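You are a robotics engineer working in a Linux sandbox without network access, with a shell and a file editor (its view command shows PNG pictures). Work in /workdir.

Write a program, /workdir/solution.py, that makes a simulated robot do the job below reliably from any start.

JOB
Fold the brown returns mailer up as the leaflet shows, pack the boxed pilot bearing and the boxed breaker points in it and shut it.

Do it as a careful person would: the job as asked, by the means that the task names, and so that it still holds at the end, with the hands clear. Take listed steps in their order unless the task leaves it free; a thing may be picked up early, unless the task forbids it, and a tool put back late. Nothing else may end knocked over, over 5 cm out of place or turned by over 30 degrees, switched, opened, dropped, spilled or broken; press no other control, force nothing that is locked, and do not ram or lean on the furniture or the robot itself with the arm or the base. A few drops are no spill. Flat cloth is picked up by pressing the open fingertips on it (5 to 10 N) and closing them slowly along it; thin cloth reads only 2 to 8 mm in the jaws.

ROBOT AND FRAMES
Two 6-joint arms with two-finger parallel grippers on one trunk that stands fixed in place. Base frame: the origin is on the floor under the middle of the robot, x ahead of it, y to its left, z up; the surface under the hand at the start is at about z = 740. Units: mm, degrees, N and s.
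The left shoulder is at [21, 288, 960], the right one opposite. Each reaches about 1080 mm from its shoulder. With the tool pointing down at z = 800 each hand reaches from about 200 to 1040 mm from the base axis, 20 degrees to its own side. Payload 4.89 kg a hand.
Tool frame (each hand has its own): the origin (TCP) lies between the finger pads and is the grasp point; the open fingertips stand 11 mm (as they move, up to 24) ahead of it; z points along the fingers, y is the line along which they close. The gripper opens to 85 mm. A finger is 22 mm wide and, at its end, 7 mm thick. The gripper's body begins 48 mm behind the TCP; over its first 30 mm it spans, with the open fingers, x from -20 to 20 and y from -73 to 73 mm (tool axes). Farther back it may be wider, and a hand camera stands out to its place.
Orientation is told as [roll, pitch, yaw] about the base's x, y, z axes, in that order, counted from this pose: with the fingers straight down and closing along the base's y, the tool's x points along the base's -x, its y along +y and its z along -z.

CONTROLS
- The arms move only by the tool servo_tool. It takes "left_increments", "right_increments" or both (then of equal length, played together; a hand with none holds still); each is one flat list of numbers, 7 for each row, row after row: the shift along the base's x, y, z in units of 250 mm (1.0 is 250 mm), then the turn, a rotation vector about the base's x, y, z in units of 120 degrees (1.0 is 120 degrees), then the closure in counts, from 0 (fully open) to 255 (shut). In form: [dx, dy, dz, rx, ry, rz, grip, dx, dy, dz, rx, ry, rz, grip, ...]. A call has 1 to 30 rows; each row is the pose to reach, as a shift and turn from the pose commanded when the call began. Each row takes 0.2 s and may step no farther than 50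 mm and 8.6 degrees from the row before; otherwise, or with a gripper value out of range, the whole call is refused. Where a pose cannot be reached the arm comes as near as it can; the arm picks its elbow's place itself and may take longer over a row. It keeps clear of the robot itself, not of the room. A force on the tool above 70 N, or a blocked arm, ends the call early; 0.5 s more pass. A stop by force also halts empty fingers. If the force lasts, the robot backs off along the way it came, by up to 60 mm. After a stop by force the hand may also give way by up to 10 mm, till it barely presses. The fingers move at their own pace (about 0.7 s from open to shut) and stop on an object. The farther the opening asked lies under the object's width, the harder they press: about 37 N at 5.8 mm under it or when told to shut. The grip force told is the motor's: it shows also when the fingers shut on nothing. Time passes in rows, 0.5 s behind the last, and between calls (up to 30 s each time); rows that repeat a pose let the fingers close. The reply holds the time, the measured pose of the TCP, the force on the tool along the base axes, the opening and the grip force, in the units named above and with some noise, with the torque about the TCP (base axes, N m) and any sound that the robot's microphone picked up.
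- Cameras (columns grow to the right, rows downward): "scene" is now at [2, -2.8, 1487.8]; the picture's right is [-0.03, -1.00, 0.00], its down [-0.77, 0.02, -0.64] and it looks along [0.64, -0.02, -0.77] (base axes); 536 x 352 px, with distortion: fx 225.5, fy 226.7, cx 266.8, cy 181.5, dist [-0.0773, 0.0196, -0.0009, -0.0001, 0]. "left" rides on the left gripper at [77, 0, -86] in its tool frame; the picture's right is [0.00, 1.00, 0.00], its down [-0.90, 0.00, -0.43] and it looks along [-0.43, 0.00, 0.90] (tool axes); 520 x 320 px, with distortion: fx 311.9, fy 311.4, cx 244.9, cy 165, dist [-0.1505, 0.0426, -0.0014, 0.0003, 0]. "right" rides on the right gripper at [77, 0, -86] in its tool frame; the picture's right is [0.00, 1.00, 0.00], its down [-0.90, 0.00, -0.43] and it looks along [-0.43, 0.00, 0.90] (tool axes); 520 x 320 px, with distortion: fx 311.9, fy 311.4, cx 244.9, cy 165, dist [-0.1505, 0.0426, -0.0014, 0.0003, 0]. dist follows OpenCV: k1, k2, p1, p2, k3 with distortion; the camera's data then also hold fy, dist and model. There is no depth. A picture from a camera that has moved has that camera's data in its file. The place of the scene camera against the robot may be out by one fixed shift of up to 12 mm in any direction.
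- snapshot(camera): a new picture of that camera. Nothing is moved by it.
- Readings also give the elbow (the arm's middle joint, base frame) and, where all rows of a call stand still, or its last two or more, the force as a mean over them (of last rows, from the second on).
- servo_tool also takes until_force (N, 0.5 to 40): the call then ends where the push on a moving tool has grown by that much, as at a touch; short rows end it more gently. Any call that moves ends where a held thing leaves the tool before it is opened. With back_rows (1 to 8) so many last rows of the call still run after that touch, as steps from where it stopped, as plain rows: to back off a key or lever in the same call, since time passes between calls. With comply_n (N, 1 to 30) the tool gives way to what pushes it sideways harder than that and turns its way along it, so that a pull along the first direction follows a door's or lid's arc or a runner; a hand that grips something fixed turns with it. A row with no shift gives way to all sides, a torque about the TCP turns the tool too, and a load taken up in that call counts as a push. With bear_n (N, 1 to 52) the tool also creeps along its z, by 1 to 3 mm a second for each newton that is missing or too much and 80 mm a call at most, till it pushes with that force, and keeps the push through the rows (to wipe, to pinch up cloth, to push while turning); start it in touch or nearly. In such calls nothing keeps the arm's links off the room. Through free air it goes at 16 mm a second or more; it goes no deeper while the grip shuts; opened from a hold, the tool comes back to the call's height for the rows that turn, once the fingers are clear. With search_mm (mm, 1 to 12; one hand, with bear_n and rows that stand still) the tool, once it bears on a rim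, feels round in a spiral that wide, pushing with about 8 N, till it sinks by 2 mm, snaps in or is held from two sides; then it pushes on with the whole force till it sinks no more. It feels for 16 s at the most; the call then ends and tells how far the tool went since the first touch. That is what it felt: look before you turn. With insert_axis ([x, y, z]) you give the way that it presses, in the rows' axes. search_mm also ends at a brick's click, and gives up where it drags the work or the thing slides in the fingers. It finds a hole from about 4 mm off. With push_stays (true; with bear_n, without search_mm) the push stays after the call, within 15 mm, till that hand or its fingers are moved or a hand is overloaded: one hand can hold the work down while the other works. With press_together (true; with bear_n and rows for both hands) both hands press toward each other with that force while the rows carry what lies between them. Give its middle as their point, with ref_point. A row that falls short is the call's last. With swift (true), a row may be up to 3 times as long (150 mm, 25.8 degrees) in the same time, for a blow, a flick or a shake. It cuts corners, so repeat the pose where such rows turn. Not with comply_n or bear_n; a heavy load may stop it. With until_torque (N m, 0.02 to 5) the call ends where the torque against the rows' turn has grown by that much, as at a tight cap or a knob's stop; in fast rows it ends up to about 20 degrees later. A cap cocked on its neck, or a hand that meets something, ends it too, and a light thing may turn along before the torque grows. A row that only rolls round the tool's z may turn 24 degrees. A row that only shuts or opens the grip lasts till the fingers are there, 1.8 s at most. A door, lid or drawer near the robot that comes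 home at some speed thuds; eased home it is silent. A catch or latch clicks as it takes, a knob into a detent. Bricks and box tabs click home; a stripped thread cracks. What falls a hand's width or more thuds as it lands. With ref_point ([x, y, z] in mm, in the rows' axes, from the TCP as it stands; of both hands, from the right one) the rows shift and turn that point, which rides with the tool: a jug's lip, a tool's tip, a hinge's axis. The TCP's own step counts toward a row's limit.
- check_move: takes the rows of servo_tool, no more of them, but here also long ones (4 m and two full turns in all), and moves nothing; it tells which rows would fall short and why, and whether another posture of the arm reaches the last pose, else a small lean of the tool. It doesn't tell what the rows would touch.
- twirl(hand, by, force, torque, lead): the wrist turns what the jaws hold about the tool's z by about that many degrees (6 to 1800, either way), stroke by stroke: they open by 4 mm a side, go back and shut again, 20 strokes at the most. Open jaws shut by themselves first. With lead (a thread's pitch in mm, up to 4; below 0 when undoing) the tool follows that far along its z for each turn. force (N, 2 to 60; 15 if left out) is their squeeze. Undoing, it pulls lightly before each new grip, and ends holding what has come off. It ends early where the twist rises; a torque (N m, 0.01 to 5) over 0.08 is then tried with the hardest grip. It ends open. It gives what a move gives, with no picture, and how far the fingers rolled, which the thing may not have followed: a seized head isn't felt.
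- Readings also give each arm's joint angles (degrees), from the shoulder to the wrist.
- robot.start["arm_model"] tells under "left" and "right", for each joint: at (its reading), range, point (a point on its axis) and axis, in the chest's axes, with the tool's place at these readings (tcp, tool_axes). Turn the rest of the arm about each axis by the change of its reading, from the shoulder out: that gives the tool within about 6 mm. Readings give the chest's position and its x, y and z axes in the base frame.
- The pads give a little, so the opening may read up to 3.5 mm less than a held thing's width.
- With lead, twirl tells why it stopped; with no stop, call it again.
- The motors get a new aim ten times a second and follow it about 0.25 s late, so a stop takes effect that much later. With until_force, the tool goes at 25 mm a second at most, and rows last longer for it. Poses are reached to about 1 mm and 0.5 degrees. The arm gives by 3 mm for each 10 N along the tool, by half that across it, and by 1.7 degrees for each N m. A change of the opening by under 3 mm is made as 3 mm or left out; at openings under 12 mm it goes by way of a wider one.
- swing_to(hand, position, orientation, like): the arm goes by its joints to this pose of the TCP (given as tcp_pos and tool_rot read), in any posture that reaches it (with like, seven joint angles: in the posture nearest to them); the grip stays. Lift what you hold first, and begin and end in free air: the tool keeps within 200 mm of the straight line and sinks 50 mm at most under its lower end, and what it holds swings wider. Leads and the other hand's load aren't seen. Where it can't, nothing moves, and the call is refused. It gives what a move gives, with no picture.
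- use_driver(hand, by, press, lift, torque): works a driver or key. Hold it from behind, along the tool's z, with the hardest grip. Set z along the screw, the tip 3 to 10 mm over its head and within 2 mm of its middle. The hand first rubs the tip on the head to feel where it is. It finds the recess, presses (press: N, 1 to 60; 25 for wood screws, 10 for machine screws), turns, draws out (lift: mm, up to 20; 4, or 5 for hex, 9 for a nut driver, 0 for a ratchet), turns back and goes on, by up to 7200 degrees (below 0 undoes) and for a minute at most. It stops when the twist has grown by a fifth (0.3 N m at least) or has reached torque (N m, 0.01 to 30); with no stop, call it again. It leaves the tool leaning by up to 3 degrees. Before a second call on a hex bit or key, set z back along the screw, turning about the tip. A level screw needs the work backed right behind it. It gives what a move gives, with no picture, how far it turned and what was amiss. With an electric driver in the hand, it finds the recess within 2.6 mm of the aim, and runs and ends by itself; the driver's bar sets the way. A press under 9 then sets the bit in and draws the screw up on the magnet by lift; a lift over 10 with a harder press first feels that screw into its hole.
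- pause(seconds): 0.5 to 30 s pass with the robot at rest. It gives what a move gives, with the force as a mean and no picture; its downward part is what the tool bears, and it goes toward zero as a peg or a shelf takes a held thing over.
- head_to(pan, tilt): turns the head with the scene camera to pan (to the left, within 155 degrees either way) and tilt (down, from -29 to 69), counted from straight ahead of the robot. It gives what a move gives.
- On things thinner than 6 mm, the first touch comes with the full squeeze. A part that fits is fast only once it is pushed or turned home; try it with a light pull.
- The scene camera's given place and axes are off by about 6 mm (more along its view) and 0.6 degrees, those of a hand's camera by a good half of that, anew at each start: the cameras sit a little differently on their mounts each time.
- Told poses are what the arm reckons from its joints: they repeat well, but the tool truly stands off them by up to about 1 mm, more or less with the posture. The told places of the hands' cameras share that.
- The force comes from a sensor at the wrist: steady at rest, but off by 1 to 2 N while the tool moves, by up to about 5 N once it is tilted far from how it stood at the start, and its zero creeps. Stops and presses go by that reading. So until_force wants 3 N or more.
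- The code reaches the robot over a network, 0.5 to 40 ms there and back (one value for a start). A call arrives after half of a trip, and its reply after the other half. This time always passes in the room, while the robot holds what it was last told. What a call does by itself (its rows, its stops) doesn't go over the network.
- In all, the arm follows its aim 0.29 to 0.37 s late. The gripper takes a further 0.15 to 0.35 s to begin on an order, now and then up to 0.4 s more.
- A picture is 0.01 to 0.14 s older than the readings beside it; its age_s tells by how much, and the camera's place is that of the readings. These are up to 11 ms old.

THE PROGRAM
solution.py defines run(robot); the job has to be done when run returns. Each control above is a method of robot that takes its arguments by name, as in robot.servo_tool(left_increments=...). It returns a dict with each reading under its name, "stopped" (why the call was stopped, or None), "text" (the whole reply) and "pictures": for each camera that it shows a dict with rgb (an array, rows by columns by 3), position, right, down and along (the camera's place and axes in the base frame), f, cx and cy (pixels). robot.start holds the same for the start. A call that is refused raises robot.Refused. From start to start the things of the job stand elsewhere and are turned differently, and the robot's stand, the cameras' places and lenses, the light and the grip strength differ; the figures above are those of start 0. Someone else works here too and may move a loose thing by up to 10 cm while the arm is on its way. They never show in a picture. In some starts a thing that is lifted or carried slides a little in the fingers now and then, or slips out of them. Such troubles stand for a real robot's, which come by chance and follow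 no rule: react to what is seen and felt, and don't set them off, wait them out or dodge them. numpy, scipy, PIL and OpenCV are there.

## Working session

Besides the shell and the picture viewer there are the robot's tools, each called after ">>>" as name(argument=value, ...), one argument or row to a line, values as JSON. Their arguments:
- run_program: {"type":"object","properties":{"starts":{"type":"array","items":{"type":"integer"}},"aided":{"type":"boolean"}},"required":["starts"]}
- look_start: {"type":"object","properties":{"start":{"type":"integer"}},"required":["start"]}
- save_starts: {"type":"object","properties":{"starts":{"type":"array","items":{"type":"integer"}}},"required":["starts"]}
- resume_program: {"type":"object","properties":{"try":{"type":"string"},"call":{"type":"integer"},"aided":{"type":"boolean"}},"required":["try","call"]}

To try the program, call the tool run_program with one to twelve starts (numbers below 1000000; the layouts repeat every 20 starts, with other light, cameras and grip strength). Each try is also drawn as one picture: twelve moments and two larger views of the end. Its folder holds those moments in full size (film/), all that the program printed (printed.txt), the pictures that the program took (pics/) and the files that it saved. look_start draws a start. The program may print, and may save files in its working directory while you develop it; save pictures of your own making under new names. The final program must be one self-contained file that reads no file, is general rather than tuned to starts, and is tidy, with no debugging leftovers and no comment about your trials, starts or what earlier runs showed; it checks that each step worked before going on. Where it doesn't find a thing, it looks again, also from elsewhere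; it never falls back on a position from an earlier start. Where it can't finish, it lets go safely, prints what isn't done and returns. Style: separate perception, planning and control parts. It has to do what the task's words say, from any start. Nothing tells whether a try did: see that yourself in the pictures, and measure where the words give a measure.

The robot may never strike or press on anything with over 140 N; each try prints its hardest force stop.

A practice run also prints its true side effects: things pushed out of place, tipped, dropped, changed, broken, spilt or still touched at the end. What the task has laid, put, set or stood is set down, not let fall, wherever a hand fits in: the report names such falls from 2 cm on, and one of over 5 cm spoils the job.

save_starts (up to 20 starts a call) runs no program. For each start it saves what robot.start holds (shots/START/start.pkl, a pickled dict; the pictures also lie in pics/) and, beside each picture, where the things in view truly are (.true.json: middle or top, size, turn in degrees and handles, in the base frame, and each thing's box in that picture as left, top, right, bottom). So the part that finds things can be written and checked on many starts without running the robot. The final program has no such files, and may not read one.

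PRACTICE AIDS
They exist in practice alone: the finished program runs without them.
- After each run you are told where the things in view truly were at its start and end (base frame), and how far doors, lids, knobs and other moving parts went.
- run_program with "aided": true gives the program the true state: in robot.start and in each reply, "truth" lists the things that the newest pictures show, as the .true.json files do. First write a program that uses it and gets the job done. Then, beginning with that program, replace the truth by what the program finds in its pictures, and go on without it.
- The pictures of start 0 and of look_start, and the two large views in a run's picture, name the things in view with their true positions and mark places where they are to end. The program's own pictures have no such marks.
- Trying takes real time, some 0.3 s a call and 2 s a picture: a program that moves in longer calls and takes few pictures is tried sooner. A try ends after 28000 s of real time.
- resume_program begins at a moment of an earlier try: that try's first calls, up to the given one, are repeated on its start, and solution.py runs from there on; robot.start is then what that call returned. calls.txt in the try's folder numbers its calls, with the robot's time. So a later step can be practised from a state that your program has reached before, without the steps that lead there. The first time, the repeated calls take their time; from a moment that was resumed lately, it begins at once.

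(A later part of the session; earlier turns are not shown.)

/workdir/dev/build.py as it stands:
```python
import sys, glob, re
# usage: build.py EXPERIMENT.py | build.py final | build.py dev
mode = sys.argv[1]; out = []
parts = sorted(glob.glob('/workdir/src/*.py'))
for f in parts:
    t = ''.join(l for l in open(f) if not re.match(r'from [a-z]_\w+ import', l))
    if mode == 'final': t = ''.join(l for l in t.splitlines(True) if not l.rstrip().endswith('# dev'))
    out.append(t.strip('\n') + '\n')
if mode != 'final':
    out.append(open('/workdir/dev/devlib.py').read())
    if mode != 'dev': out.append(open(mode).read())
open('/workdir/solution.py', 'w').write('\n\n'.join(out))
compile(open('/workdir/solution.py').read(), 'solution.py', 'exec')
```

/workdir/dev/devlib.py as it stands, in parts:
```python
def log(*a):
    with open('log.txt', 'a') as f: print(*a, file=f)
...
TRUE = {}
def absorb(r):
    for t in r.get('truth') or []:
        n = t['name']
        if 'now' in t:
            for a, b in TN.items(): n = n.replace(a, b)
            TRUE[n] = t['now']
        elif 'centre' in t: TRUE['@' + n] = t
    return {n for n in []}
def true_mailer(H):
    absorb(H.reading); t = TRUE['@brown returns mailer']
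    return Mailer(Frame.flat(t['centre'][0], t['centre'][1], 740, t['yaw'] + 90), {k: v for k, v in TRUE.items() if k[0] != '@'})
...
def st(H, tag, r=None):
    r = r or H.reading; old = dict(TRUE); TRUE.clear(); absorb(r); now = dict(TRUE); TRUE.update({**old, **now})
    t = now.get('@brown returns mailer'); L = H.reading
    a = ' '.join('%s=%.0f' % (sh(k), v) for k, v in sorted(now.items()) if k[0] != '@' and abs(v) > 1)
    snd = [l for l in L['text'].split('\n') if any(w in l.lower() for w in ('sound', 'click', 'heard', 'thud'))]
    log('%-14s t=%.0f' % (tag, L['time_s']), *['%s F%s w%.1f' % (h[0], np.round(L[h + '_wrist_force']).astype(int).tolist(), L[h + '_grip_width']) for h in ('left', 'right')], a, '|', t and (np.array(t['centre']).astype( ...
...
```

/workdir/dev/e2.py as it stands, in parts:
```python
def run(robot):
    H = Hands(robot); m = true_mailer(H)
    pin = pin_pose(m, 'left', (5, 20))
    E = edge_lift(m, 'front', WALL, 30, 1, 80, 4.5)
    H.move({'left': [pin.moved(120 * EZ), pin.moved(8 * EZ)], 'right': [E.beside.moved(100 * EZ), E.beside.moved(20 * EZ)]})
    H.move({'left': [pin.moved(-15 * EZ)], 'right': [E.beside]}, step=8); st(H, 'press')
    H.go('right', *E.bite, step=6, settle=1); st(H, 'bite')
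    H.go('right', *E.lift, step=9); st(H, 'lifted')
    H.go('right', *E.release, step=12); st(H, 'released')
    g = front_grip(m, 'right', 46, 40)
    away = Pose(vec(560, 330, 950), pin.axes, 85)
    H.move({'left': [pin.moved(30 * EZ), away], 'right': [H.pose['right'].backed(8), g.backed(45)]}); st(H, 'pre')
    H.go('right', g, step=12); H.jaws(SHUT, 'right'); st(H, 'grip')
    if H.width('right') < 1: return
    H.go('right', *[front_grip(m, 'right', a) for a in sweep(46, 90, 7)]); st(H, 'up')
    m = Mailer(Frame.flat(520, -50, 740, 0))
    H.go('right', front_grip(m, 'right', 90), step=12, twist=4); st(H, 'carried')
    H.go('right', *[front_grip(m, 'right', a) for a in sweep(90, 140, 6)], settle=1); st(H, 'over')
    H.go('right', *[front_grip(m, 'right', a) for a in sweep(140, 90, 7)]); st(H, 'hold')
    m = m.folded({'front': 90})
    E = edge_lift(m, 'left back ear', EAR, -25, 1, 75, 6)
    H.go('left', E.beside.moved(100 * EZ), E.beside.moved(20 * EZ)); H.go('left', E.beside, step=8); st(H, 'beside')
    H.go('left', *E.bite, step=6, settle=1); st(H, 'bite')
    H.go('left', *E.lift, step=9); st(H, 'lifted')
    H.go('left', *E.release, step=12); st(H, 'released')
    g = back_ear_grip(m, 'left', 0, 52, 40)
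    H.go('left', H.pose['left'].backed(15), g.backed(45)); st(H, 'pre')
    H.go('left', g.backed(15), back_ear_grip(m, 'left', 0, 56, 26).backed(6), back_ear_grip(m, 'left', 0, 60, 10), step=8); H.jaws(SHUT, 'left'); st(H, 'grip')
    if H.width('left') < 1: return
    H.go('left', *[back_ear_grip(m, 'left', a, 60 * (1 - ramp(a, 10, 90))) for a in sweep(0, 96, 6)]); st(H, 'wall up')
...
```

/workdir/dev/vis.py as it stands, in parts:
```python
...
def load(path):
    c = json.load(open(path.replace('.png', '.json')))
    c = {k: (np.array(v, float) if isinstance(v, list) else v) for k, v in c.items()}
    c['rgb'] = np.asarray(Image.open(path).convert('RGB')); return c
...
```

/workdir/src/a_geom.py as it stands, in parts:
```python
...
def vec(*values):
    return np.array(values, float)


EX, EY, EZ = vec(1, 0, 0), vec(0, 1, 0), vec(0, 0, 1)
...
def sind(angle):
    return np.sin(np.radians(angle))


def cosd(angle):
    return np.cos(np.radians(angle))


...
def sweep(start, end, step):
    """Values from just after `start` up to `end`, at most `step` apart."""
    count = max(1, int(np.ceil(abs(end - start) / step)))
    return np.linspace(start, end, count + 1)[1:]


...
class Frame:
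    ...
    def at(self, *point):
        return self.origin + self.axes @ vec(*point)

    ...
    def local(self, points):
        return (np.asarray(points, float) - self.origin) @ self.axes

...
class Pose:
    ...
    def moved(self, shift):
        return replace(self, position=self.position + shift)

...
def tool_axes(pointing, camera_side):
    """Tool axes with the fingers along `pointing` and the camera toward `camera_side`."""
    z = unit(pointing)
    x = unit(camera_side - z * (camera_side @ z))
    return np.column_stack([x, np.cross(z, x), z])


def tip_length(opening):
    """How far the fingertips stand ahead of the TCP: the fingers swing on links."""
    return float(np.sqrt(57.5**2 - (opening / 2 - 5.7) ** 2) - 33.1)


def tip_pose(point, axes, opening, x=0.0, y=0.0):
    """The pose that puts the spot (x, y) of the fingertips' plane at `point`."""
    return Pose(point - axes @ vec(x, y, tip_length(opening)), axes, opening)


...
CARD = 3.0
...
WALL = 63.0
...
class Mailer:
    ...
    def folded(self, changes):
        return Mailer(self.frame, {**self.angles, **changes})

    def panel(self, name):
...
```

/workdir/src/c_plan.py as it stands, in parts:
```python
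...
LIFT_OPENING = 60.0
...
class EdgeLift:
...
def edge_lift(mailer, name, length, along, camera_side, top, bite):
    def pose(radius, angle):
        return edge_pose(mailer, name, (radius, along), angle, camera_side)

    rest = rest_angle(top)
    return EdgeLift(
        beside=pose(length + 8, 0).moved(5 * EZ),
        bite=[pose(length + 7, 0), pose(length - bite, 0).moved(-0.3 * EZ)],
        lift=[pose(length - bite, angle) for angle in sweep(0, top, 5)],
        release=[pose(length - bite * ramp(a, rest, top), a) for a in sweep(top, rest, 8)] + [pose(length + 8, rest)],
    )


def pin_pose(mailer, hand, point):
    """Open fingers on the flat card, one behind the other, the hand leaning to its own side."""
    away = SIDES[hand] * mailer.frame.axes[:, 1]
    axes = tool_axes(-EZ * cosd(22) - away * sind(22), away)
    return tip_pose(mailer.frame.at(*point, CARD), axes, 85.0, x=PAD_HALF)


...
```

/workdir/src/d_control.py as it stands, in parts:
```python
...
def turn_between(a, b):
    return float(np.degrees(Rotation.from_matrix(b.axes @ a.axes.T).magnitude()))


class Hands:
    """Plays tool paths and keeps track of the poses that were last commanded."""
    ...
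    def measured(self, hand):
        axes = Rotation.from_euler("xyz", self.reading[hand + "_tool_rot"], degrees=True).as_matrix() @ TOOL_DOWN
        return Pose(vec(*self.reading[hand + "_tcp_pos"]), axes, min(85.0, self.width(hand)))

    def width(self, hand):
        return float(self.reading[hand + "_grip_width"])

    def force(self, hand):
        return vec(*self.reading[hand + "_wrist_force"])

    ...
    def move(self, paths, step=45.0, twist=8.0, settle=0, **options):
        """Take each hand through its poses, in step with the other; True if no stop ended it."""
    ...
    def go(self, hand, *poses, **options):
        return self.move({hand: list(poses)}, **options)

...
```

View /workdir/start0/pics/000_scene.png

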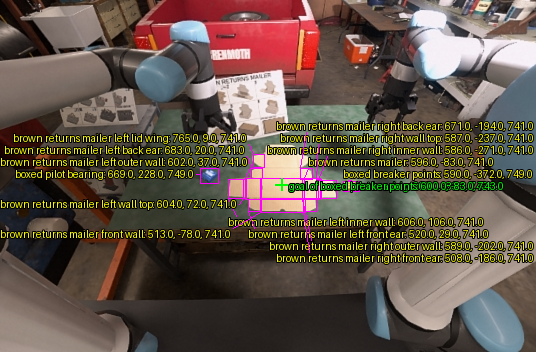

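View /workdir/pics/leaf2.png

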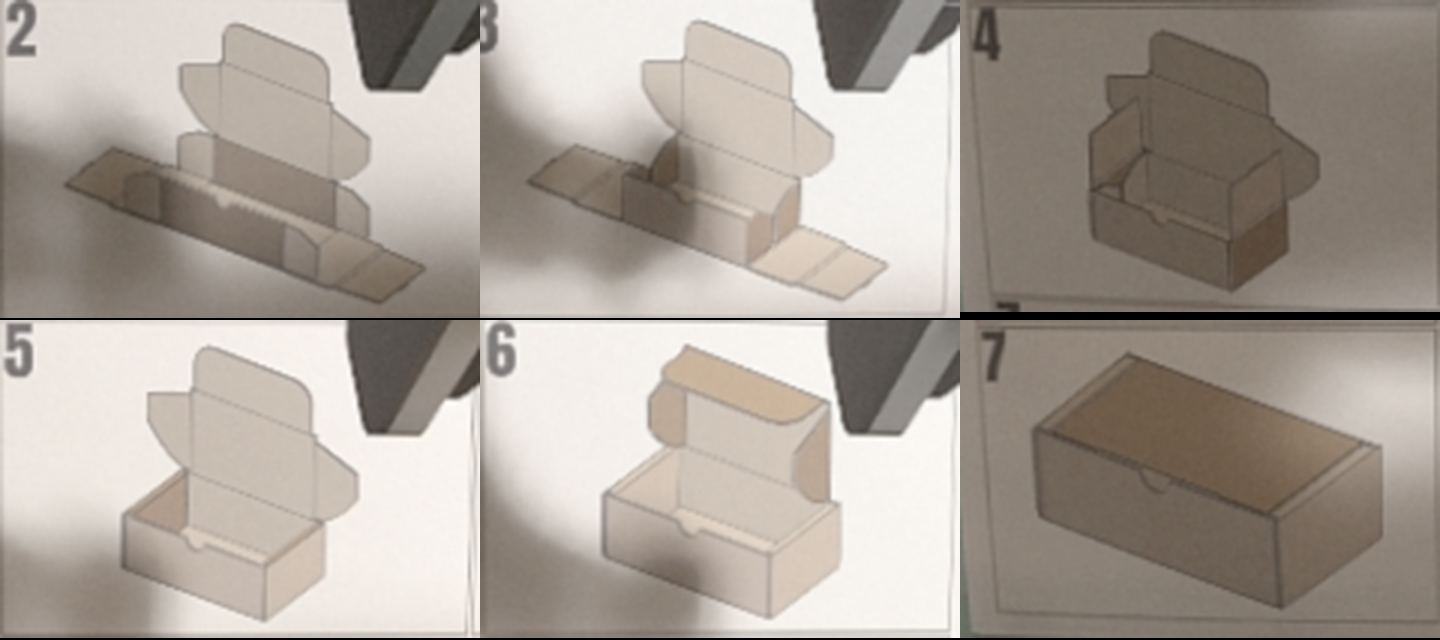

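View /workdir/pics/blank.png

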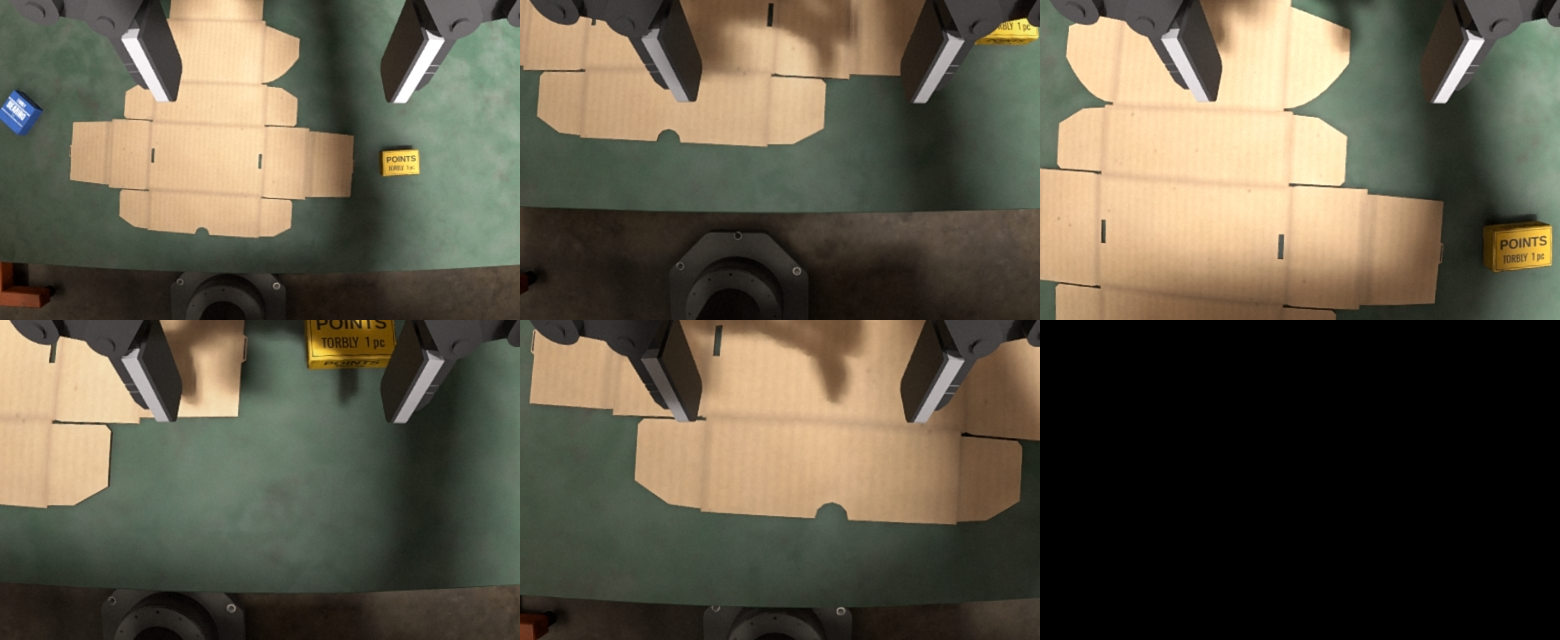

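```bash
cd /workdir; ls shots/0 shots/0/pics; cat shots/0/pics/*scene*.true.json | python3 -c "
import json,sys
d=json.load(sys.stdin)
for t in (d if isinstance(d,list) else d.get('things',d)): print(t)
" | cut -c1-420
```

```text
shots/0:
pics
start.pkl

shots/0/pics:
000_left.json
000_left.png
000_left.true.json
000_right.json
000_right.png
000_right.true.json
000_scene.json
000_scene.png
000_scene.true.json
{'name': 'brown returns mailer', 'centre': [596.0, -83.0, 741.0], 'size': [176.0, 103.0, 3.0], 'yaw': -93.0, 'tilt': 0, 'foot_top_z': [740.0, 743.0], 'box': [260, 178, 304, 199]}
{'name': 'boxed pilot bearing', 'centre': [669.0, 228.0, 749.0], 'size': [52.0, 52.0, 19.0], 'yaw': -128.0, 'tilt': 0, 'foot_top_z': [740.0, 759.0], 'box': [200, 168, 218, 183]}
{'name': 'brown returns mailer inside', 'top': [600.0, -83.0, 743.0], 'size': [132.0, 76.0], 'yaw': -93.0}
{'name': 'boxed breaker points', 'centre': [590.0, -372.0, 749.0], 'size': [56.0, 36.0, 18.0], 'yaw': -87.0, 'tilt': 0, 'foot_top_z': [740.0, 758.0], 'box': [343, 181, 359, 191]}
{'name': 'brown returns mailer left inner wall', 'centre': [606.0, 106.0, 741.0], 'handles': [[607.0, 129.0, 741.0]], 'moves': 'turns', 'axis': [1.0, -0.05, 0.0], 'pivot': [604.0, 75.0, 741.0], 'now': -0.0, 'shut_open': [90.0, 0.0], 'box': [228, 179, 245, 198]}
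{'name': 'brown returns mailer left wall top', 'centre': [604.0, 72.0, 741.0], 'moves': 'turns', 'axis': [1.0, -0.05, 0.0], 'pivot': [604.0, 68.0, 741.0], 'now': -0.0, 'shut_open': [90.0, 0.0], 'box': [243, 179, 246, 198]}
{'name': 'brown returns mailer left front ear', 'centre': [520.0, 29.0, 741.0], 'handles': [[525.0, 46.0, 741.0]], 'moves': 'turns', 'axis': [1.0, -0.05, 0.0], 'pivot': [516.0, 7.0, 741.0], 'now': -0.0, 'shut_open': [90.0, 0.0], 'box': [248, 199, 261, 211]}
{'name': 'brown returns mailer left outer wall', 'centre': [602.0, 37.0, 741.0], 'moves': 'turns', 'axis': [1.0, -0.05, 0.0], 'pivot': [600.0, 6.0, 741.0], 'now': -0.0, 'shut_open': [90.0, 0.0], 'box': [245, 178, 261, 199]}
{'name': 'brown returns mailer right inner wall', 'centre': [586.0, -271.0, 741.0], 'handles': [[584.0, -294.0, 741.0]], 'moves': 'turns', 'axis': [-1.0, 0.05, 0.0], 'pivot': [587.0, -240.0, 741.0], 'now': -0.0, 'shut_open': [90.0, 0.0], 'box': [318, 180, 336, 198]}
{'name': 'brown returns mailer right wall top', 'centre': [587.0, -237.0, 741.0], 'moves': 'turns', 'axis': [-1.0, 0.05, 0.0], 'pivot': [588.0, -234.0, 741.0], 'now': -0.0, 'shut_open': [90.0, 0.0], 'box': [316, 179, 321, 198]}
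{'name': 'brown returns mailer left back ear', 'centre': [683.0, 20.0, 741.0], 'handles': [[680.0, 38.0, 741.0]], 'moves': 'turns', 'axis': [1.0, -0.05, 0.0], 'pivot': [684.0, -2.0, 741.0], 'now': 0.0, 'shut_open': [90.0, 0.0], 'box': [251, 168, 262, 178]}
{'name': 'brown returns mailer right outer wall', 'centre': [589.0, -202.0, 741.0], 'moves': 'turns', 'axis': [-1.0, 0.05, 0.0], 'pivot': [591.0, -171.0, 741.0], 'now': -0.0, 'shut_open': [90.0, 0.0], 'box': [302, 178, 320, 199]}
{'name': 'brown returns mailer front wall', 'centre': [513.0, -78.0, 741.0], 'moves': 'turns', 'axis': [0.05, 1.0, 0.0], 'pivot': [544.0, -80.0, 741.0], 'now': 0.0, 'shut_open': [90.0, 0.0], 'box': [260, 198, 305, 212]}
{'name': 'brown returns mailer right back ear', 'centre': [671.0, -194.0, 741.0], 'handles': [[667.0, -211.0, 741.0]], 'moves': 'turns', 'axis': [-1.0, 0.05, 0.0], 'pivot': [675.0, -172.0, 741.0], 'now': 0.0, 'shut_open': [90.0, 0.0], 'box': [300, 168, 312, 179]}
{'name': 'brown returns mailer right front ear', 'centre': [508.0, -186.0, 741.0], 'handles': [[511.0, -203.0, 741.0]], 'moves': 'turns', 'axis': [-1.0, 0.05, 0.0], 'pivot': [507.0, -163.0, 741.0], 'now': -0.0, 'shut_open': [90.0, 0.0], 'box': [303, 198, 316, 211]}
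{'name': 'brown returns mailer left lid wing', 'centre': [765.0, 9.0, 741.0], 'handles': [[776.0, 31.0, 741.0]], 'moves': 'turns', 'axis': [1.0, -0.05, 0.0], 'pivot': [762.0, -14.0, 741.0], 'now': 0.0, 'shut_open': [90.0, 0.0], 'box': [253, 154, 264, 167]}
```

```bash
cd /workdir; python3 - <<'E'
import re
p='src/c_plan.py'; t=open(p).read()
t=t.replace("""        beside=pose(length + 8, 0).moved(5 * EZ),
        bite=[pose(length + 7, 0), pose(length - bite, 0).moved(-0.3 * EZ)],""","""        beside=pose(length + 9, 0).moved(-1.0 * EZ),
        bite=[pose(length - bite, 0).moved(-0.5 * EZ)],""")
open(p,'w').write(t)
p='dev/e2.py'; t=open(p).read()
t=t.replace("""'right': [E.beside]}, step=8); st(H, 'press')""","""'right': [E.beside]}, step=8, settle=2); st(H, 'press'); tip(H, 'right', m)""")
t=t.replace("step=6, settle=1); st(H, 'bite')","step=5, settle=2); st(H, 'bite')")
t=t.replace("H.go('left', E.beside, step=8); st(H, 'beside')","H.go('left', E.beside, step=8, settle=2); st(H, 'beside'); tip(H, 'left', m)")
open(p,'w').write(t)
open('dev/devlib.py','a').write('''def tip(H, h, m):
    p = H.measured(h); w = H.width(h)
    log('    tips', *[m.frame.local(p.position + p.axes @ vec(0, y, tip_length(w))).round(1) for y in (-w / 2, w / 2)], 'err', (p.position - H.pose[h].position).round(1), round(turn_between(p, H.pose[h]), 1))
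''')
E
python3 dev/build.py dev/e2.py
```

```text
(no output)
```

>>> run_program(
  starts=[0],
  aided=true,
)

```text
start 0: the program ran to its end; ended at 21 s after 8 calls; force stops 0; side effects: none; picture: runs/020_start0/film.png
truly, at the start (base frame, mm): brown returns mailer middle [596.0, -83.0, 741.0], turned -93.0 degrees; boxed pilot bearing middle [669.0, 228.0, 749.0], turned -128.0 degrees; brown returns mailer inside top [600.0, -83.0, 743.0], turned -93.0 degrees; boxed breaker points middle [590.0, -372.0, 749.0], turned -87.0 degrees; brown returns mailer left inner wall middle [606.0, 106.0, 741.0], turned to -0.0 degrees (shut 90.0, open 0.0); brown returns mailer left wall top middle [604.0, 72.0, 741.0], turned to -0.0 degrees (shut 90.0, open 0.0); brown returns mailer left front ear middle [520.0, 29.0, 741.0], turned to -0.0 degrees (shut 90.0, open 0.0); brown returns mailer left outer wall middle [602.0, 37.0, 741.0], turned to -0.0 degrees (shut 90.0, open 0.0); brown returns mailer right inner wall middle [586.0, -271.0, 741.0], turned to -0.0 degrees (shut 90.0, open 0.0); brown returns mailer right wall top middle [587.0, -237.0, 741.0], turned to -0.0 degrees (shut 90.0, open 0.0); brown returns mailer left back ear middle [683.0, 20.0, 741.0], turned to 0.0 degrees (shut 90.0, open 0.0); brown returns mailer right outer wall middle [589.0, -202.0, 741.0], turned to -0.0 degrees (shut 90.0, open 0.0); brown returns mailer front wall middle [513.0, -78.0, 741.0], turned to 0.0 degrees (shut 90.0, open 0.0); brown returns mailer right back ear middle [671.0, -194.0, 741.0], turned to 0.0 degrees (shut 90.0, open 0.0); brown returns mailer right front ear middle [508.0, -186.0, 741.0], turned to -0.0 degrees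 (shut 90.0, open 0.0); brown returns mailer left lid wing middle [765.0, 9.0, 741.0], turned to 0.0 degrees (shut 90.0, open 0.0)
truly, at the end (base frame, mm): brown returns mailer middle [596.0, -83.0, 742.0], turned -93.0 degrees; boxed pilot bearing middle [669.0, 228.0, 749.0], turned -128.0 degrees; brown returns mailer inside top [600.0, -83.0, 743.0], turned -93.0 degrees; boxed breaker points middle [590.0, -372.0, 749.0], turned -87.0 degrees; brown returns mailer front wall middle [514.0, -79.0, 742.0], turned to 0.0 degrees (shut 90.0, open 0.0); brown returns mailer right front ear middle [509.0, -186.0, 742.0], turned to 0.0 degrees (shut 90.0, open 0.0); brown returns mailer right outer wall middle [590.0, -203.0, 742.0], turned to -0.0 degrees (shut 90.0, open 0.0); brown returns mailer right wall top middle [589.0, -237.0, 742.0], turned to -0.0 degrees (shut 90.0, open 0.0); brown returns mailer left front ear middle [520.0, 29.0, 742.0], turned to 0.0 degrees (shut 90.0, open 0.0); brown returns mailer right inner wall middle [587.0, -271.0, 742.0], turned to -0.0 degrees (shut 90.0, open 0.0); brown returns mailer back wall middle [679.0, -87.0, 741.0], turned to 0.0 degrees (shut 90.0, open 0.0); brown returns mailer right back ear middle [672.0, -194.0, 742.0], turned to 0.0 degrees (shut 90.0, open 0.0); brown returns mailer left outer wall middle [602.0, 37.0, 742.0], turned to 0.0 degrees (shut 90.0, open 0.0); brown returns mailer left wall top middle [604.0, 72.0, 742.0], turned to -0.0 degrees (shut 90.0, open 0.0); brown returns mailer left back ear middle [683.0, 21.0, 742.0], turned to 0.0 degrees (shut 90.0, open 0.0); brown returns mailer left inner wall middle [605.0, 106.0, 742.0], turned to -0.0 degrees (shut 90.0, open 0.0)
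truly, parts that move: brown returns mailer left inner wall turns from 90 (shut) to 0 (open) degrees: -0 at the start, -0 to -0 on the way, -0 at the end; brown returns mailer left wall top turns from 90 (shut) to 0 (open) degrees: -0 at the start, -0 to -0 on the way, -0 at the end; brown returns mailer left front ear turns from 90 (shut) to 0 (open) degrees: -0 at the start, -0 to -0 on the way, 0 at the end; brown returns mailer left outer wall turns from 90 (shut) to 0 (open) degrees: -0 at the start, -0 to -0 on the way, 0 at the end; brown returns mailer right inner wall turns from 90 (shut) to 0 (open) degrees: -0 at the start, -0 to -0 on the way, -0 at the end; brown returns mailer right wall top turns from 90 (shut) to 0 (open) degrees: -0 at the start, -0 to -0 on the way, -0 at the end; brown returns mailer left back ear turns from 90 (shut) to 0 (open) degrees: 0 at the start, 0 to 0 on the way, 0 at the end; brown returns mailer right outer wall turns from 90 (shut) to 0 (open) degrees: -0 at the start, -0 to -0 on the way, -0 at the end
```

```bash
cd /workdir; cat runs/020*/log.txt
```

```text
press          t=5 l F[-6, 2, 30] w85.7 r F[-1, 0, 2] w60.5  | ([596, -83, 741], -3.0, 0) 
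    tips [-64.3 -29.7   4.3] [-124.6  -29.8   -0. ] err [-0.9  0.3  0.9] 0.2
bite           t=7 l F[-4, 2, 29] w85.7 r F[-8, 0, 1] w61.6  | ([596, -83, 741], -3.0, 0) 
lifted         t=12 l F[-4, 2, 30] w85.7 r F[-1, 0, 2] w60.5  | ([596, -83, 741], -3.0, 0) 
released       t=14 l F[-3, 1, 30] w85.7 r F[-1, 0, 1] w60.5  | ([596, -83, 741], -3.0, 0) 
pre            t=18 l F[0, -1, 0] w85.1 r F[0, 0, 2] w40.3  | ([596, -83, 742], -3.0, 0) 
grip           t=21 l F[0, -1, 0] w85.1 r F[0, 0, 1] w0.0  | ([596, -83, 742], -3.0, 0) 
```

```bash
cd /workdir; cat dev/e1.py; cat runs/017*/log.txt | cut -c1-200 | head -60; cat runs/020*/calls.txt | cut -c1-300
```

```text
def run(robot):
    A = Arms(robot)
    o, M = true_frame(robot.start)
    W = lambda *p: o + M @ V(*p)
    y = -27
    def mv(tag, l, still=2):
        A.play({'right': l + [l[-1]] * still}); st(A, tag, 'right')
    Rl = rpy(0, 0, 90)
    def hold(a, r, g):
        R = M @ rot((0, 1, 0), a - 90) @ Rl
        return W(-51.5 - r * cd(a), y, 1.5 + r * sd(a)), R, g
    a0 = ang(A, 'F')
    mv('grip', [hold(a0, 54, 150)] * 2 + [hold(a0, 54, 255)] * 3)
    for a, T in ((130, 0), (130, 25), (130, 0), (145, 0), (155, 0), (162, 0)):
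        mv('a%d' % a, [hold(b, 53, 255) for b in np.linspace(a0, a, 14)[1:]], 4); log('   ', A.last['right_torque'], A.last['right_grip_width'])
        if T:
            A.last = robot.pause(seconds=T); st(A, 'held', 'right'); log('   ', A.last['right_torque'], A.last['right_grip_width'])
        a0 = 0.6 * (a - 15)
        mv('back', [hold(b, 54, 255) for b in np.linspace(a, a0, 10)[1:]], 4); log('   ', A.last['right_torque'], A.last['right_grip_width'])
        mv('open', [hold(a0, 54, 150)] * 4)
        a0 = ang(A, 'F')
        mv('grip', [hold(a0, 54, 150)] * 2 + [hold(a0, 54, 255)] * 3)
    mv('open', [hold(a0, 54, 150)] * 4)
    A.last = robot.pause(seconds=30); st(A, 'rest', 'right')
press          t=6 l F[-10, 5, 38] w85.7 r F[0, 0, 1] w0.0  | ([596, -83, 741], -3.0, 0) 
x bite 4 lean 0 0 yaw 0 step 1 F0 [-6.8 -2.2  0.9] [-2.1 -0.4 -0.2] 0.0
     cmd 1 dz 0.4 front 0.4 F [-6.8 -0.7 -0.8]
     cmd 2 dz 0.7 front 0.8 F [-6.4 -0.7 -1. ]
     cmd 3 dz 1.9 front 2.0 F [-6.4 -0.9 -1.3]
     cmd 4 dz 3.7 front 3.4 F [-3.9 -0.3 -1.8]
     cmd 6 dz 5.0 front 4.7 F [-6.8 -1.3 -0.9]
     cmd 8 dz 8.5 front 0.7 F [-0.3 -0.6  0.3]
x bite 4 lean 0 0 yaw 0 step 0.7 F0 [-9.4 -0.8  1.4] [-3.5  0.5 -0.5] 0.0
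     cmd 14 dz 12.6 front 12.0 F [-8.1 -0.8 -2.6]
x bite 4 lean 0 0 yaw 0 step 14 F0 [-12.8  -1.4   3.1] [-4.4  0.  -0. ] 0.0
     cmd 14 dz 12.7 front 11.8 F [-9.8 -0.3 -2. ]
x bite 4 lean -4 0 yaw 0 step 3.5 F0 [-12.1  -0.2   2.4] [-3.7  0.2 -0.1] 0.0
     cmd 14 dz 12.7 front 11.8 F [-9.7 -0.1 -1.7]
x bite 4 lean 2 0 yaw 0 step 3.5 F0 [-10.6   2.2   3.5] [-3.3  0.2  0.5] 0.0
     cmd 14 dz 11.9 front 11.0 F [-10.1   1.1  -1.1]
x bite 4 lean 0 0 yaw 15 step 3.5 F0 [-13.1   0.2   2.9] [-4.4 -0.1 -0. ] 0.0
     cmd 14 dz 12.5 front 11.7 F [-11.5   0.2  -0.9]
y bite 4 lean 4 0 yaw 0 step 1 F0 [-9.   0.3  2.4] [-2.9 -0.2 -0.5] 61.2
     cmd 2 dz 1.2 front 1.2 F [-10.    0.1   0.6]
     cmd 4 dz 3.3 front 3.0 F [-10.2   0.4  -0.1]
     cmd 8 dz 7.2 front 6.6 F [-10.1   0.6  -0.9]
     cmd 14 dz 13.4 front 12.2 F [-7.1  0.7 -1.6]
y bite 4 lean 4 0 yaw 0 step 3.5 F0 [-8.8 -0.4  0.4] [-3.1 -0.3 -0.3] 61.2
     cmd 14 dz 12.7 front 11.8 F [-8.4 -0.3 -0.9]
y bite 4 lean 4 1 yaw 0 step 3.5 F0 [-9.5 -0.1  3. ] [-2.5  0.3 -0.7] 61.2
     cmd 14 dz 20.0 front 11.9 F [-7.1 -0.3 -0.5]
y bite 7 lean 4 0 yaw 0 step 3.5 F0 [-14.4  -0.5   1.6] [-4.6 -0.1 -0.8] 61.9
     cmd 14 dz 12.9 front 11.8 F [-13.2   0.3   0.2]
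y bite 2 lean 4 0 yaw 0 step 3.5 F0 [-5.8  0.   0.4] [-1.4 -0.3  0. ] 60.8
     cmd 14 dz 13.4 front 11.8 F [-4.9 -0.3 -1.8]
1 3.7 s servo_tool
2 5.4 s servo_tool
3 7.1 s servo_tool
4 12.0 s servo_tool
5 14.1 s servo_tool
6 17.9 s servo_tool
7 19.4 s servo_tool
8 21.1 s servo_tool
```

```bash
cd /workdir; cat > dev/e3.py <<'E'
def epose(mailer, name, point, angle, camera_side, l0, k):
    outward, along, up = mailer.folded({name: 0.0}).panel(name).axes.T
    lean = l0 + k * angle
    axes = tool_axes(-up * cosd(lean) - outward * sind(lean), camera_side * along)
    far = np.sign(axes[:, 1] @ outward) * LIFT_OPENING / 2
    return tip_pose(mailer.folded({name: angle}).panel(name).at(*point, -CARD / 2), axes, LIFT_OPENING, y=far)
def run(robot):
    H = Hands(robot); m = true_mailer(H)
    pin = pin_pose(m, 'left', (5, 20))
    E = edge_lift(m, 'front', WALL, 30, 1, 80, 4.5)
    H.move({'left': [pin.moved(120 * EZ), pin.moved(8 * EZ)], 'right': [E.beside.moved(100 * EZ), E.beside.moved(20 * EZ)]})
    H.move({'left': [pin.moved(-15 * EZ)], 'right': [E.beside]}, step=8, settle=2); st(H, 'press')
    for l0, k, bite, da, y in [(4, .5, 4.5, 5, 30), (4, 0, 4.5, 5, 30), (4, .5, 4.5, 2, 30), (4, 0, 4.5, 2, 30), (1, 0, 4.5, 5, 30), (8, 0, 4.5, 5, 30), (4, .5, 7, 5, 30), (4, 0, 2.5, 5, 30), (4, 0, 4.5, 5, 45), (-3, 0, 4.5, 5, 30)]:
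        res = []
        for rep in range(3):
            P = lambda r, a: epose(m, 'front', (r, y), a, 1, l0, k)
            H.go('right', P(WALL + 9, 0).moved(-1 * EZ), step=12, settle=1)
            H.go('right', P(WALL - bite, 0).moved(-.5 * EZ), step=5, settle=1); f0 = H.force('right')
            H.go('right', *[P(WALL - bite, a) for a in sweep(0, 14.9, da)]); absorb(H.reading); f1 = H.force('right')
            res.append('%.0f/%.0f->%.0f/%.0f a=%.1f' % (f0[0], f0[2], f1[0], f1[2], TRUE['front']))
            H.go('right', P(WALL + 9, 14))
        log(l0, k, bite, da, y, res)
E
python3 dev/build.py dev/e3.py
```

```text
(no output)
```

>>> run_program(
  starts=[0],
  aided=true,
)

```text
start 0: the program crashed; ended at 77 s after 53 calls; force stops 0; side effects: return box is still touched; return box back is still touched; picture: runs/021_start0/film.png
truly, at the start (base frame, mm): brown returns mailer middle [596.0, -83.0, 741.0], turned -93.0 degrees; boxed pilot bearing middle [669.0, 228.0, 749.0], turned -128.0 degrees; brown returns mailer inside top [600.0, -83.0, 743.0], turned -93.0 degrees; boxed breaker points middle [590.0, -372.0, 749.0], turned -87.0 degrees; brown returns mailer left inner wall middle [606.0, 106.0, 741.0], turned to -0.0 degrees (shut 90.0, open 0.0); brown returns mailer left wall top middle [604.0, 72.0, 741.0], turned to -0.0 degrees (shut 90.0, open 0.0); brown returns mailer left front ear middle [520.0, 29.0, 741.0], turned to -0.0 degrees (shut 90.0, open 0.0); brown returns mailer left outer wall middle [602.0, 37.0, 741.0], turned to -0.0 degrees (shut 90.0, open 0.0); brown returns mailer right inner wall middle [586.0, -271.0, 741.0], turned to -0.0 degrees (shut 90.0, open 0.0); brown returns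 mailer right wall top middle [587.0, -237.0, 741.0], turned to -0.0 degrees (shut 90.0, open 0.0); brown returns mailer left back ear middle [683.0, 20.0, 741.0], turned to 0.0 degrees (shut 90.0, open 0.0); brown returns mailer right outer wall middle [589.0, -202.0, 741.0], turned to -0.0 degrees (shut 90.0, open 0.0); brown returns mailer front wall middle [513.0, -78.0, 741.0], turned to 0.0 degrees (shut 90.0, open 0.0); brown returns mailer right back ear middle [671.0, -194.0, 741.0], turned to 0.0 degrees (shut 90.0, open 0.0); brown returns mailer right front ear middle [508.0, -186.0, 741.0], turned to -0.0 degrees (shut 90.0, open 0.0); brown returns mailer left lid wing middle [765.0, 9.0, 741.0], turned to 0.0 degrees (shut 90.0, open 0.0)
truly, at the end (base frame, mm): brown returns mailer middle [598.0, -83.0, 741.0], turned -93.0 degrees; boxed pilot bearing middle [669.0, 228.0, 749.0], turned -128.0 degrees; brown returns mailer inside top [602.0, -83.0, 743.0], turned -93.0 degrees; boxed breaker points middle [590.0, -372.0, 749.0], turned -87.0 degrees; brown returns mailer front wall middle [516.0, -79.0, 741.0], turned to 0.0 degrees (shut 90.0, open 0.0); brown returns mailer back wall middle [681.0, -87.0, 742.0], turned to 0.0 degrees (shut 90.0, open 0.0); brown returns mailer right front ear middle [512.0, -187.0, 742.0], turned to 0.0 degrees (shut 90.0, open 0.0); brown returns mailer left outer wall middle [603.0, 37.0, 742.0], turned to 0.0 degrees (shut 90.0, open 0.0); brown returns mailer left back ear middle [684.0, 21.0, 742.0], turned to 0.0 degrees (shut 90.0, open 0.0); brown returns mailer right outer wall middle [593.0, -203.0, 742.0], turned to 0.0 degrees (shut 90.0, open 0.0); brown returns mailer left front ear middle [521.0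, 28.0, 742.0], turned to 0.0 degrees (shut 90.0, open 0.0); brown returns mailer left wall top middle [605.0, 72.0, 742.0], turned to -0.0 degrees (shut 90.0, open 0.0); brown returns mailer right back ear middle [675.0, -194.0, 742.0], turned to 0.0 degrees (shut 90.0, open 0.0); brown returns mailer right wall top middle [591.0, -238.0, 742.0], turned to -0.0 degrees (shut 90.0, open 0.0); brown returns mailer lid middle [762.0, -90.0, 742.0], turned to -0.0 degrees (shut 90.0, open 0.0); brown returns mailer left inner wall middle [607.0, 106.0, 742.0], turned to -0.0 degrees (shut 90.0, open 0.0)
truly, parts that move: brown returns mailer left inner wall turns from 90 (shut) to 0 (open) degrees: -0 at the start, -0 to -0 on the way, -0 at the end; brown returns mailer left wall top turns from 90 (shut) to 0 (open) degrees: -0 at the start, -0 to -0 on the way, -0 at the end; brown returns mailer left front ear turns from 90 (shut) to 0 (open) degrees: -0 at the start, -0 to -0 on the way, 0 at the end; brown returns mailer left outer wall turns from 90 (shut) to 0 (open) degrees: -0 at the start, -0 to -0 on the way, 0 at the end; brown returns mailer right inner wall turns from 90 (shut) to 0 (open) degrees: -0 at the start, -0 to -0 on the way, -0 at the end; brown returns mailer right wall top turns from 90 (shut) to 0 (open) degrees: -0 at the start, -0 to -0 on the way, -0 at the end; brown returns mailer left back ear turns from 90 (shut) to 0 (open) degrees: 0 at the start, 0 to 0 on the way, 0 at the end; brown returns mailer right outer wall turns from 90 (shut) to 0 (open) degrees: -0 at the start, -0 to -0 on the way, 0 at the end
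Traceback (most recent call last):
  File "solution.py", line 436, in run
    H.go('right', *[P(WALL - bite, a) for a in sweep(0, 14.9, da)]); absorb(H.reading); f1 = H.force('right')
    ~~~~^^^^^^^^^^^^^^^^^^^^^^^^^^^^^^^^^^^^^^^^^^^^^^^^^^^^^^^^^^^
  File "solution.py", line 379, in go
    return self.move({hand: list(poses)}, **options)
           ~~~~~~~~~^^^^^^^^^^^^^^^^^^^^^^^^^^^^^^^^
  File "solution.py", line 340, in move
    if not self._play(rows[first : first + self.ROWS_PER_CALL], options):
           ~~~~~~~~~~^^^^^^^^^^^^^^^^^^^^^^^^^^^^^^^^^^^^^^^^^^^^^^^^^^^
  File "solution.py", line 367, in _play
    raise Trouble(f"a move was cut short ({stopped or 'pose not reached'})")
<run_path>.Trouble: a move was cut short (stopped in row 3 (right hand): the held thing left the tool; the commanded pose is now the measured one)
```

```bash
cd /workdir; cat runs/021*/log.txt
```

```text
press          t=5 l F[-6, 2, 30] w85.7 r F[-1, 0, 2] w60.5  | ([596, -83, 741], -3.0, 0) 
4 0.5 4.5 5 30 ['-8/1->-7/-2 a=13.1', '-9/3->-6/-2 a=12.8', '-7/2->-7/-1 a=12.6']
4 0 4.5 5 30 ['-8/3->-7/-2 a=12.4', '-8/4->-7/-2 a=12.4', '-8/3->-7/-2 a=12.3']
4 0.5 4.5 2 30 ['-6/4->-7/-1 a=12.1', '-8/4->-5/-1 a=11.9', '-7/4->-6/-2 a=11.9']
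4 0 4.5 2 30 ['-6/3->-6/-2 a=11.9', '-6/3->-6/-2 a=11.9', '-6/4->-5/-2 a=11.8']
  !! stopped in row 3 (right hand): the held thing left the tool; the commanded pose is now the measured one [] ['time_s: 77.5', 'left_tcp_pos: [604.4, -69.6, 756.9]', 'left_tool_rot: [0.1, -22.1, -92.6]'] []
```

```bash
cd /workdir; cat > dev/e3.py <<'E'
def epose(mailer, name, point, angle, camera_side, l0, k):
    outward, along, up = mailer.folded({name: 0.0}).panel(name).axes.T
    lean = l0 + k * angle
    axes = tool_axes(-up * cosd(lean) - outward * sind(lean), camera_side * along)
    far = np.sign(axes[:, 1] @ outward) * LIFT_OPENING / 2
    return tip_pose(mailer.folded({name: angle}).panel(name).at(*point, -CARD / 2), axes, LIFT_OPENING, y=far)
def run(robot):
    H = Hands(robot); m = true_mailer(H)
    pin = pin_pose(m, 'left', (5, 20))
    E = edge_lift(m, 'front', WALL, 30, 1, 80, 4.5)
    H.move({'left': [pin.moved(120 * EZ), pin.moved(8 * EZ)], 'right': [E.beside.moved(100 * EZ), E.beside.moved(20 * EZ)]})
    H.move({'left': [pin.moved(-15 * EZ)], 'right': [E.beside]}, step=8, settle=2); st(H, 'press')
    l0, k, bite, y = 4, .5, 4.5, 30
    P = lambda r, a: epose(m, 'front', (r, y), a, 1, l0, k)
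    for top in (15, 20, 25, 30, 40, 50, 60, 80):
        H.go('right', P(WALL + 9, 0).moved(-1 * EZ), step=12, settle=1)
        H.go('right', P(WALL - bite, 0).moved(-.5 * EZ), step=5, settle=1); f0 = H.force('right')
        try: H.go('right', *[P(WALL - bite, a) for a in sweep(0, top, 5)])
        except Trouble as e: log(e)
        absorb(H.reading); f1 = H.force('right'); a1 = TRUE['front']
        p = H.measured('right'); w = H.width('right'); tp = m.folded({'front': a1}).panel('front').local(p.position + p.axes @ vec(0, w / 2, tip_length(w)))
        H.go('right', *[P(WALL - bite, a) for a in sweep(top, 2, 8)], P(WALL + 9, 3)); absorb(H.reading)
        log(top, f0.round(), f1.round(), a1, tp.round(1), 'rest', TRUE['front'])
E
python3 dev/build.py dev/e3.py
```

```text
(no output)
```

>>> run_program(
  starts=[0],
  aided=true,
)

```text
start 0: the program ran to its end; ended at 61 s after 34 calls; force stops 0; side effects: return box is still touched; return box back is still touched; picture: runs/022_start0/film.png
truly, at the start (base frame, mm): brown returns mailer middle [596.0, -83.0, 741.0], turned -93.0 degrees; boxed pilot bearing middle [669.0, 228.0, 749.0], turned -128.0 degrees; brown returns mailer inside top [600.0, -83.0, 743.0], turned -93.0 degrees; boxed breaker points middle [590.0, -372.0, 749.0], turned -87.0 degrees; brown returns mailer left inner wall middle [606.0, 106.0, 741.0], turned to -0.0 degrees (shut 90.0, open 0.0); brown returns mailer left wall top middle [604.0, 72.0, 741.0], turned to -0.0 degrees (shut 90.0, open 0.0); brown returns mailer left front ear middle [520.0, 29.0, 741.0], turned to -0.0 degrees (shut 90.0, open 0.0); brown returns mailer left outer wall middle [602.0, 37.0, 741.0], turned to -0.0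 degrees (shut 90.0, open 0.0); brown returns mailer right inner wall middle [586.0, -271.0, 741.0], turned to -0.0 degrees (shut 90.0, open 0.0); brown returns mailer right wall top middle [587.0, -237.0, 741.0], turned to -0.0 degrees (shut 90.0, open 0.0); brown returns mailer left back ear middle [683.0, 20.0, 741.0], turned to 0.0 degrees (shut 90.0, open 0.0); brown returns mailer right outer wall middle [589.0, -202.0, 741.0], turned to -0.0 degrees (shut 90.0, open 0.0); brown returns mailer front wall middle [513.0, -78.0, 741.0], turned to 0.0 degrees (shut 90.0, open 0.0); brown returns mailer right back ear middle [671.0, -194.0, 741.0], turned to 0.0 degrees (shut 90.0, open 0.0); brown returns mailer right front ear middle [508.0, -186.0, 741.0], turned to -0.0 degrees (shut 90.0, open 0.0); brown returns mailer left lid wing middle [765.0, 9.0, 741.0], turned to 0.0 degrees (shut 90.0, open 0.0)
truly, at the end (base frame, mm): brown returns mailer middle [597.0, -83.0, 741.0], turned -93.0 degrees; boxed pilot bearing middle [669.0, 228.0, 749.0], turned -128.0 degrees; brown returns mailer inside top [601.0, -83.0, 743.0], turned -93.0 degrees; brown returns mailer front wall middle [515.0, -79.0, 742.0], turned to 1.0 degrees (shut 90.0, open 0.0); brown returns mailer back wall middle [681.0, -87.0, 741.0], turned to 0.0 degrees (shut 90.0, open 0.0); brown returns mailer right front ear middle [511.0, -187.0, 742.0], turned to 0.0 degrees (shut 90.0, open 0.0); brown returns mailer left outer wall middle [603.0, 37.0, 742.0], turned to 0.1 degrees (shut 90.0, open 0.0); brown returns mailer left back ear middle [684.0, 21.0, 742.0], turned to 0.0 degrees (shut 90.0, open 0.0); brown returns mailer left front ear middle [521.0, 28.0, 742.0], turned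 to 0.0 degrees (shut 90.0, open 0.0); brown returns mailer right outer wall middle [592.0, -203.0, 741.0], turned to 0.0 degrees (shut 90.0, open 0.0); brown returns mailer left wall top middle [605.0, 72.0, 742.0], turned to -0.0 degrees (shut 90.0, open 0.0); brown returns mailer right back ear middle [674.0, -194.0, 742.0], turned to 0.0 degrees (shut 90.0, open 0.0); brown returns mailer lid middle [762.0, -91.0, 742.0], turned to -0.0 degrees (shut 90.0, open 0.0); brown returns mailer right wall top middle [590.0, -238.0, 742.0], turned to -0.0 degrees (shut 90.0, open 0.0); brown returns mailer left inner wall middle [606.0, 106.0, 742.0], turned to -0.0 degrees (shut 90.0, open 0.0); brown returns mailer left lid wing middle [766.0, 9.0, 741.0], turned to 0.0 degrees (shut 90.0, open 0.0)
truly, parts that move: brown returns mailer left inner wall turns from 90 (shut) to 0 (open) degrees: -0 at the start, -0 to -0 on the way, -0 at the end; brown returns mailer left wall top turns from 90 (shut) to 0 (open) degrees: -0 at the start, -0 to -0 on the way, -0 at the end; brown returns mailer left front ear turns from 90 (shut) to 0 (open) degrees: -0 at the start, -0 to -0 on the way, 0 at the end; brown returns mailer left outer wall turns from 90 (shut) to 0 (open) degrees: -0 at the start, -0 to 0.1 on the way, 0.1 at the end; brown returns mailer right inner wall turns from 90 (shut) to 0 (open) degrees: -0 at the start, -0 to -0 on the way, -0 at the end; brown returns mailer right wall top turns from 90 (shut) to 0 (open) degrees: -0 at the start, -0 to -0 on the way, -0 at the end; brown returns mailer left back ear turns from 90 (shut) to 0 (open) degrees: 0 at the start, 0 to 0 on the way, 0 at the end; brown returns mailer right outer wall turns from 90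 (shut) to 0 (open) degrees: -0 at the start, -0 to -0 on the way, 0 at the end
```

```bash
cd /workdir; cat runs/022*/log.txt
```

```text
press          t=5 l F[-5, 2, 29] w85.7 r F[-1, -1, 2] w60.5  | ([596, -83, 741], -3.0, 0) 
15 [-8.  0.  1.] [-7. -1. -2.] 12.6 [61.7 30.9 -1.1] rest 1.0
20 [-7.  0.  1.] [-0. -0.  1.] 0.0 [56.5 30.4 19. ] rest 0.0
25 [-5. -2.  0.] [ 0. -0.  0.] 0.0 [54.3 29.5 23.3] rest 0.0
30 [-8. -0.  3.] [-1.  0.  0.] 0.7 [51.9 29.6 27.6] rest 0.8
40 [-7.  1.  3.] [-1.  0.  1.] 1.2 [47.2 29.9 35.6] rest 0.8
50 [-7.  0.  3.] [-1.  0.  2.] 1.0 [39.9 29.7 43. ] rest 0.9
60 [-7. -0.  3.] [-1.  1.  1.] 1.5 [32.5 29.9 48.8] rest 1.0
80 [-6.  1.  4.] [-2.  0.  1.] 1.8 [13.7 30.2 57.3] rest 1.0
```

```bash
cd /workdir; sed -i "s/30, 1, 80, 4.5)/30, 1, 80, 8)/; s/EAR, -25, 1, 75, 6)/EAR, -25, 1, 75, 7)/" dev/e2.py; python3 dev/build.py dev/e2.py
```

```text
(no output)
```

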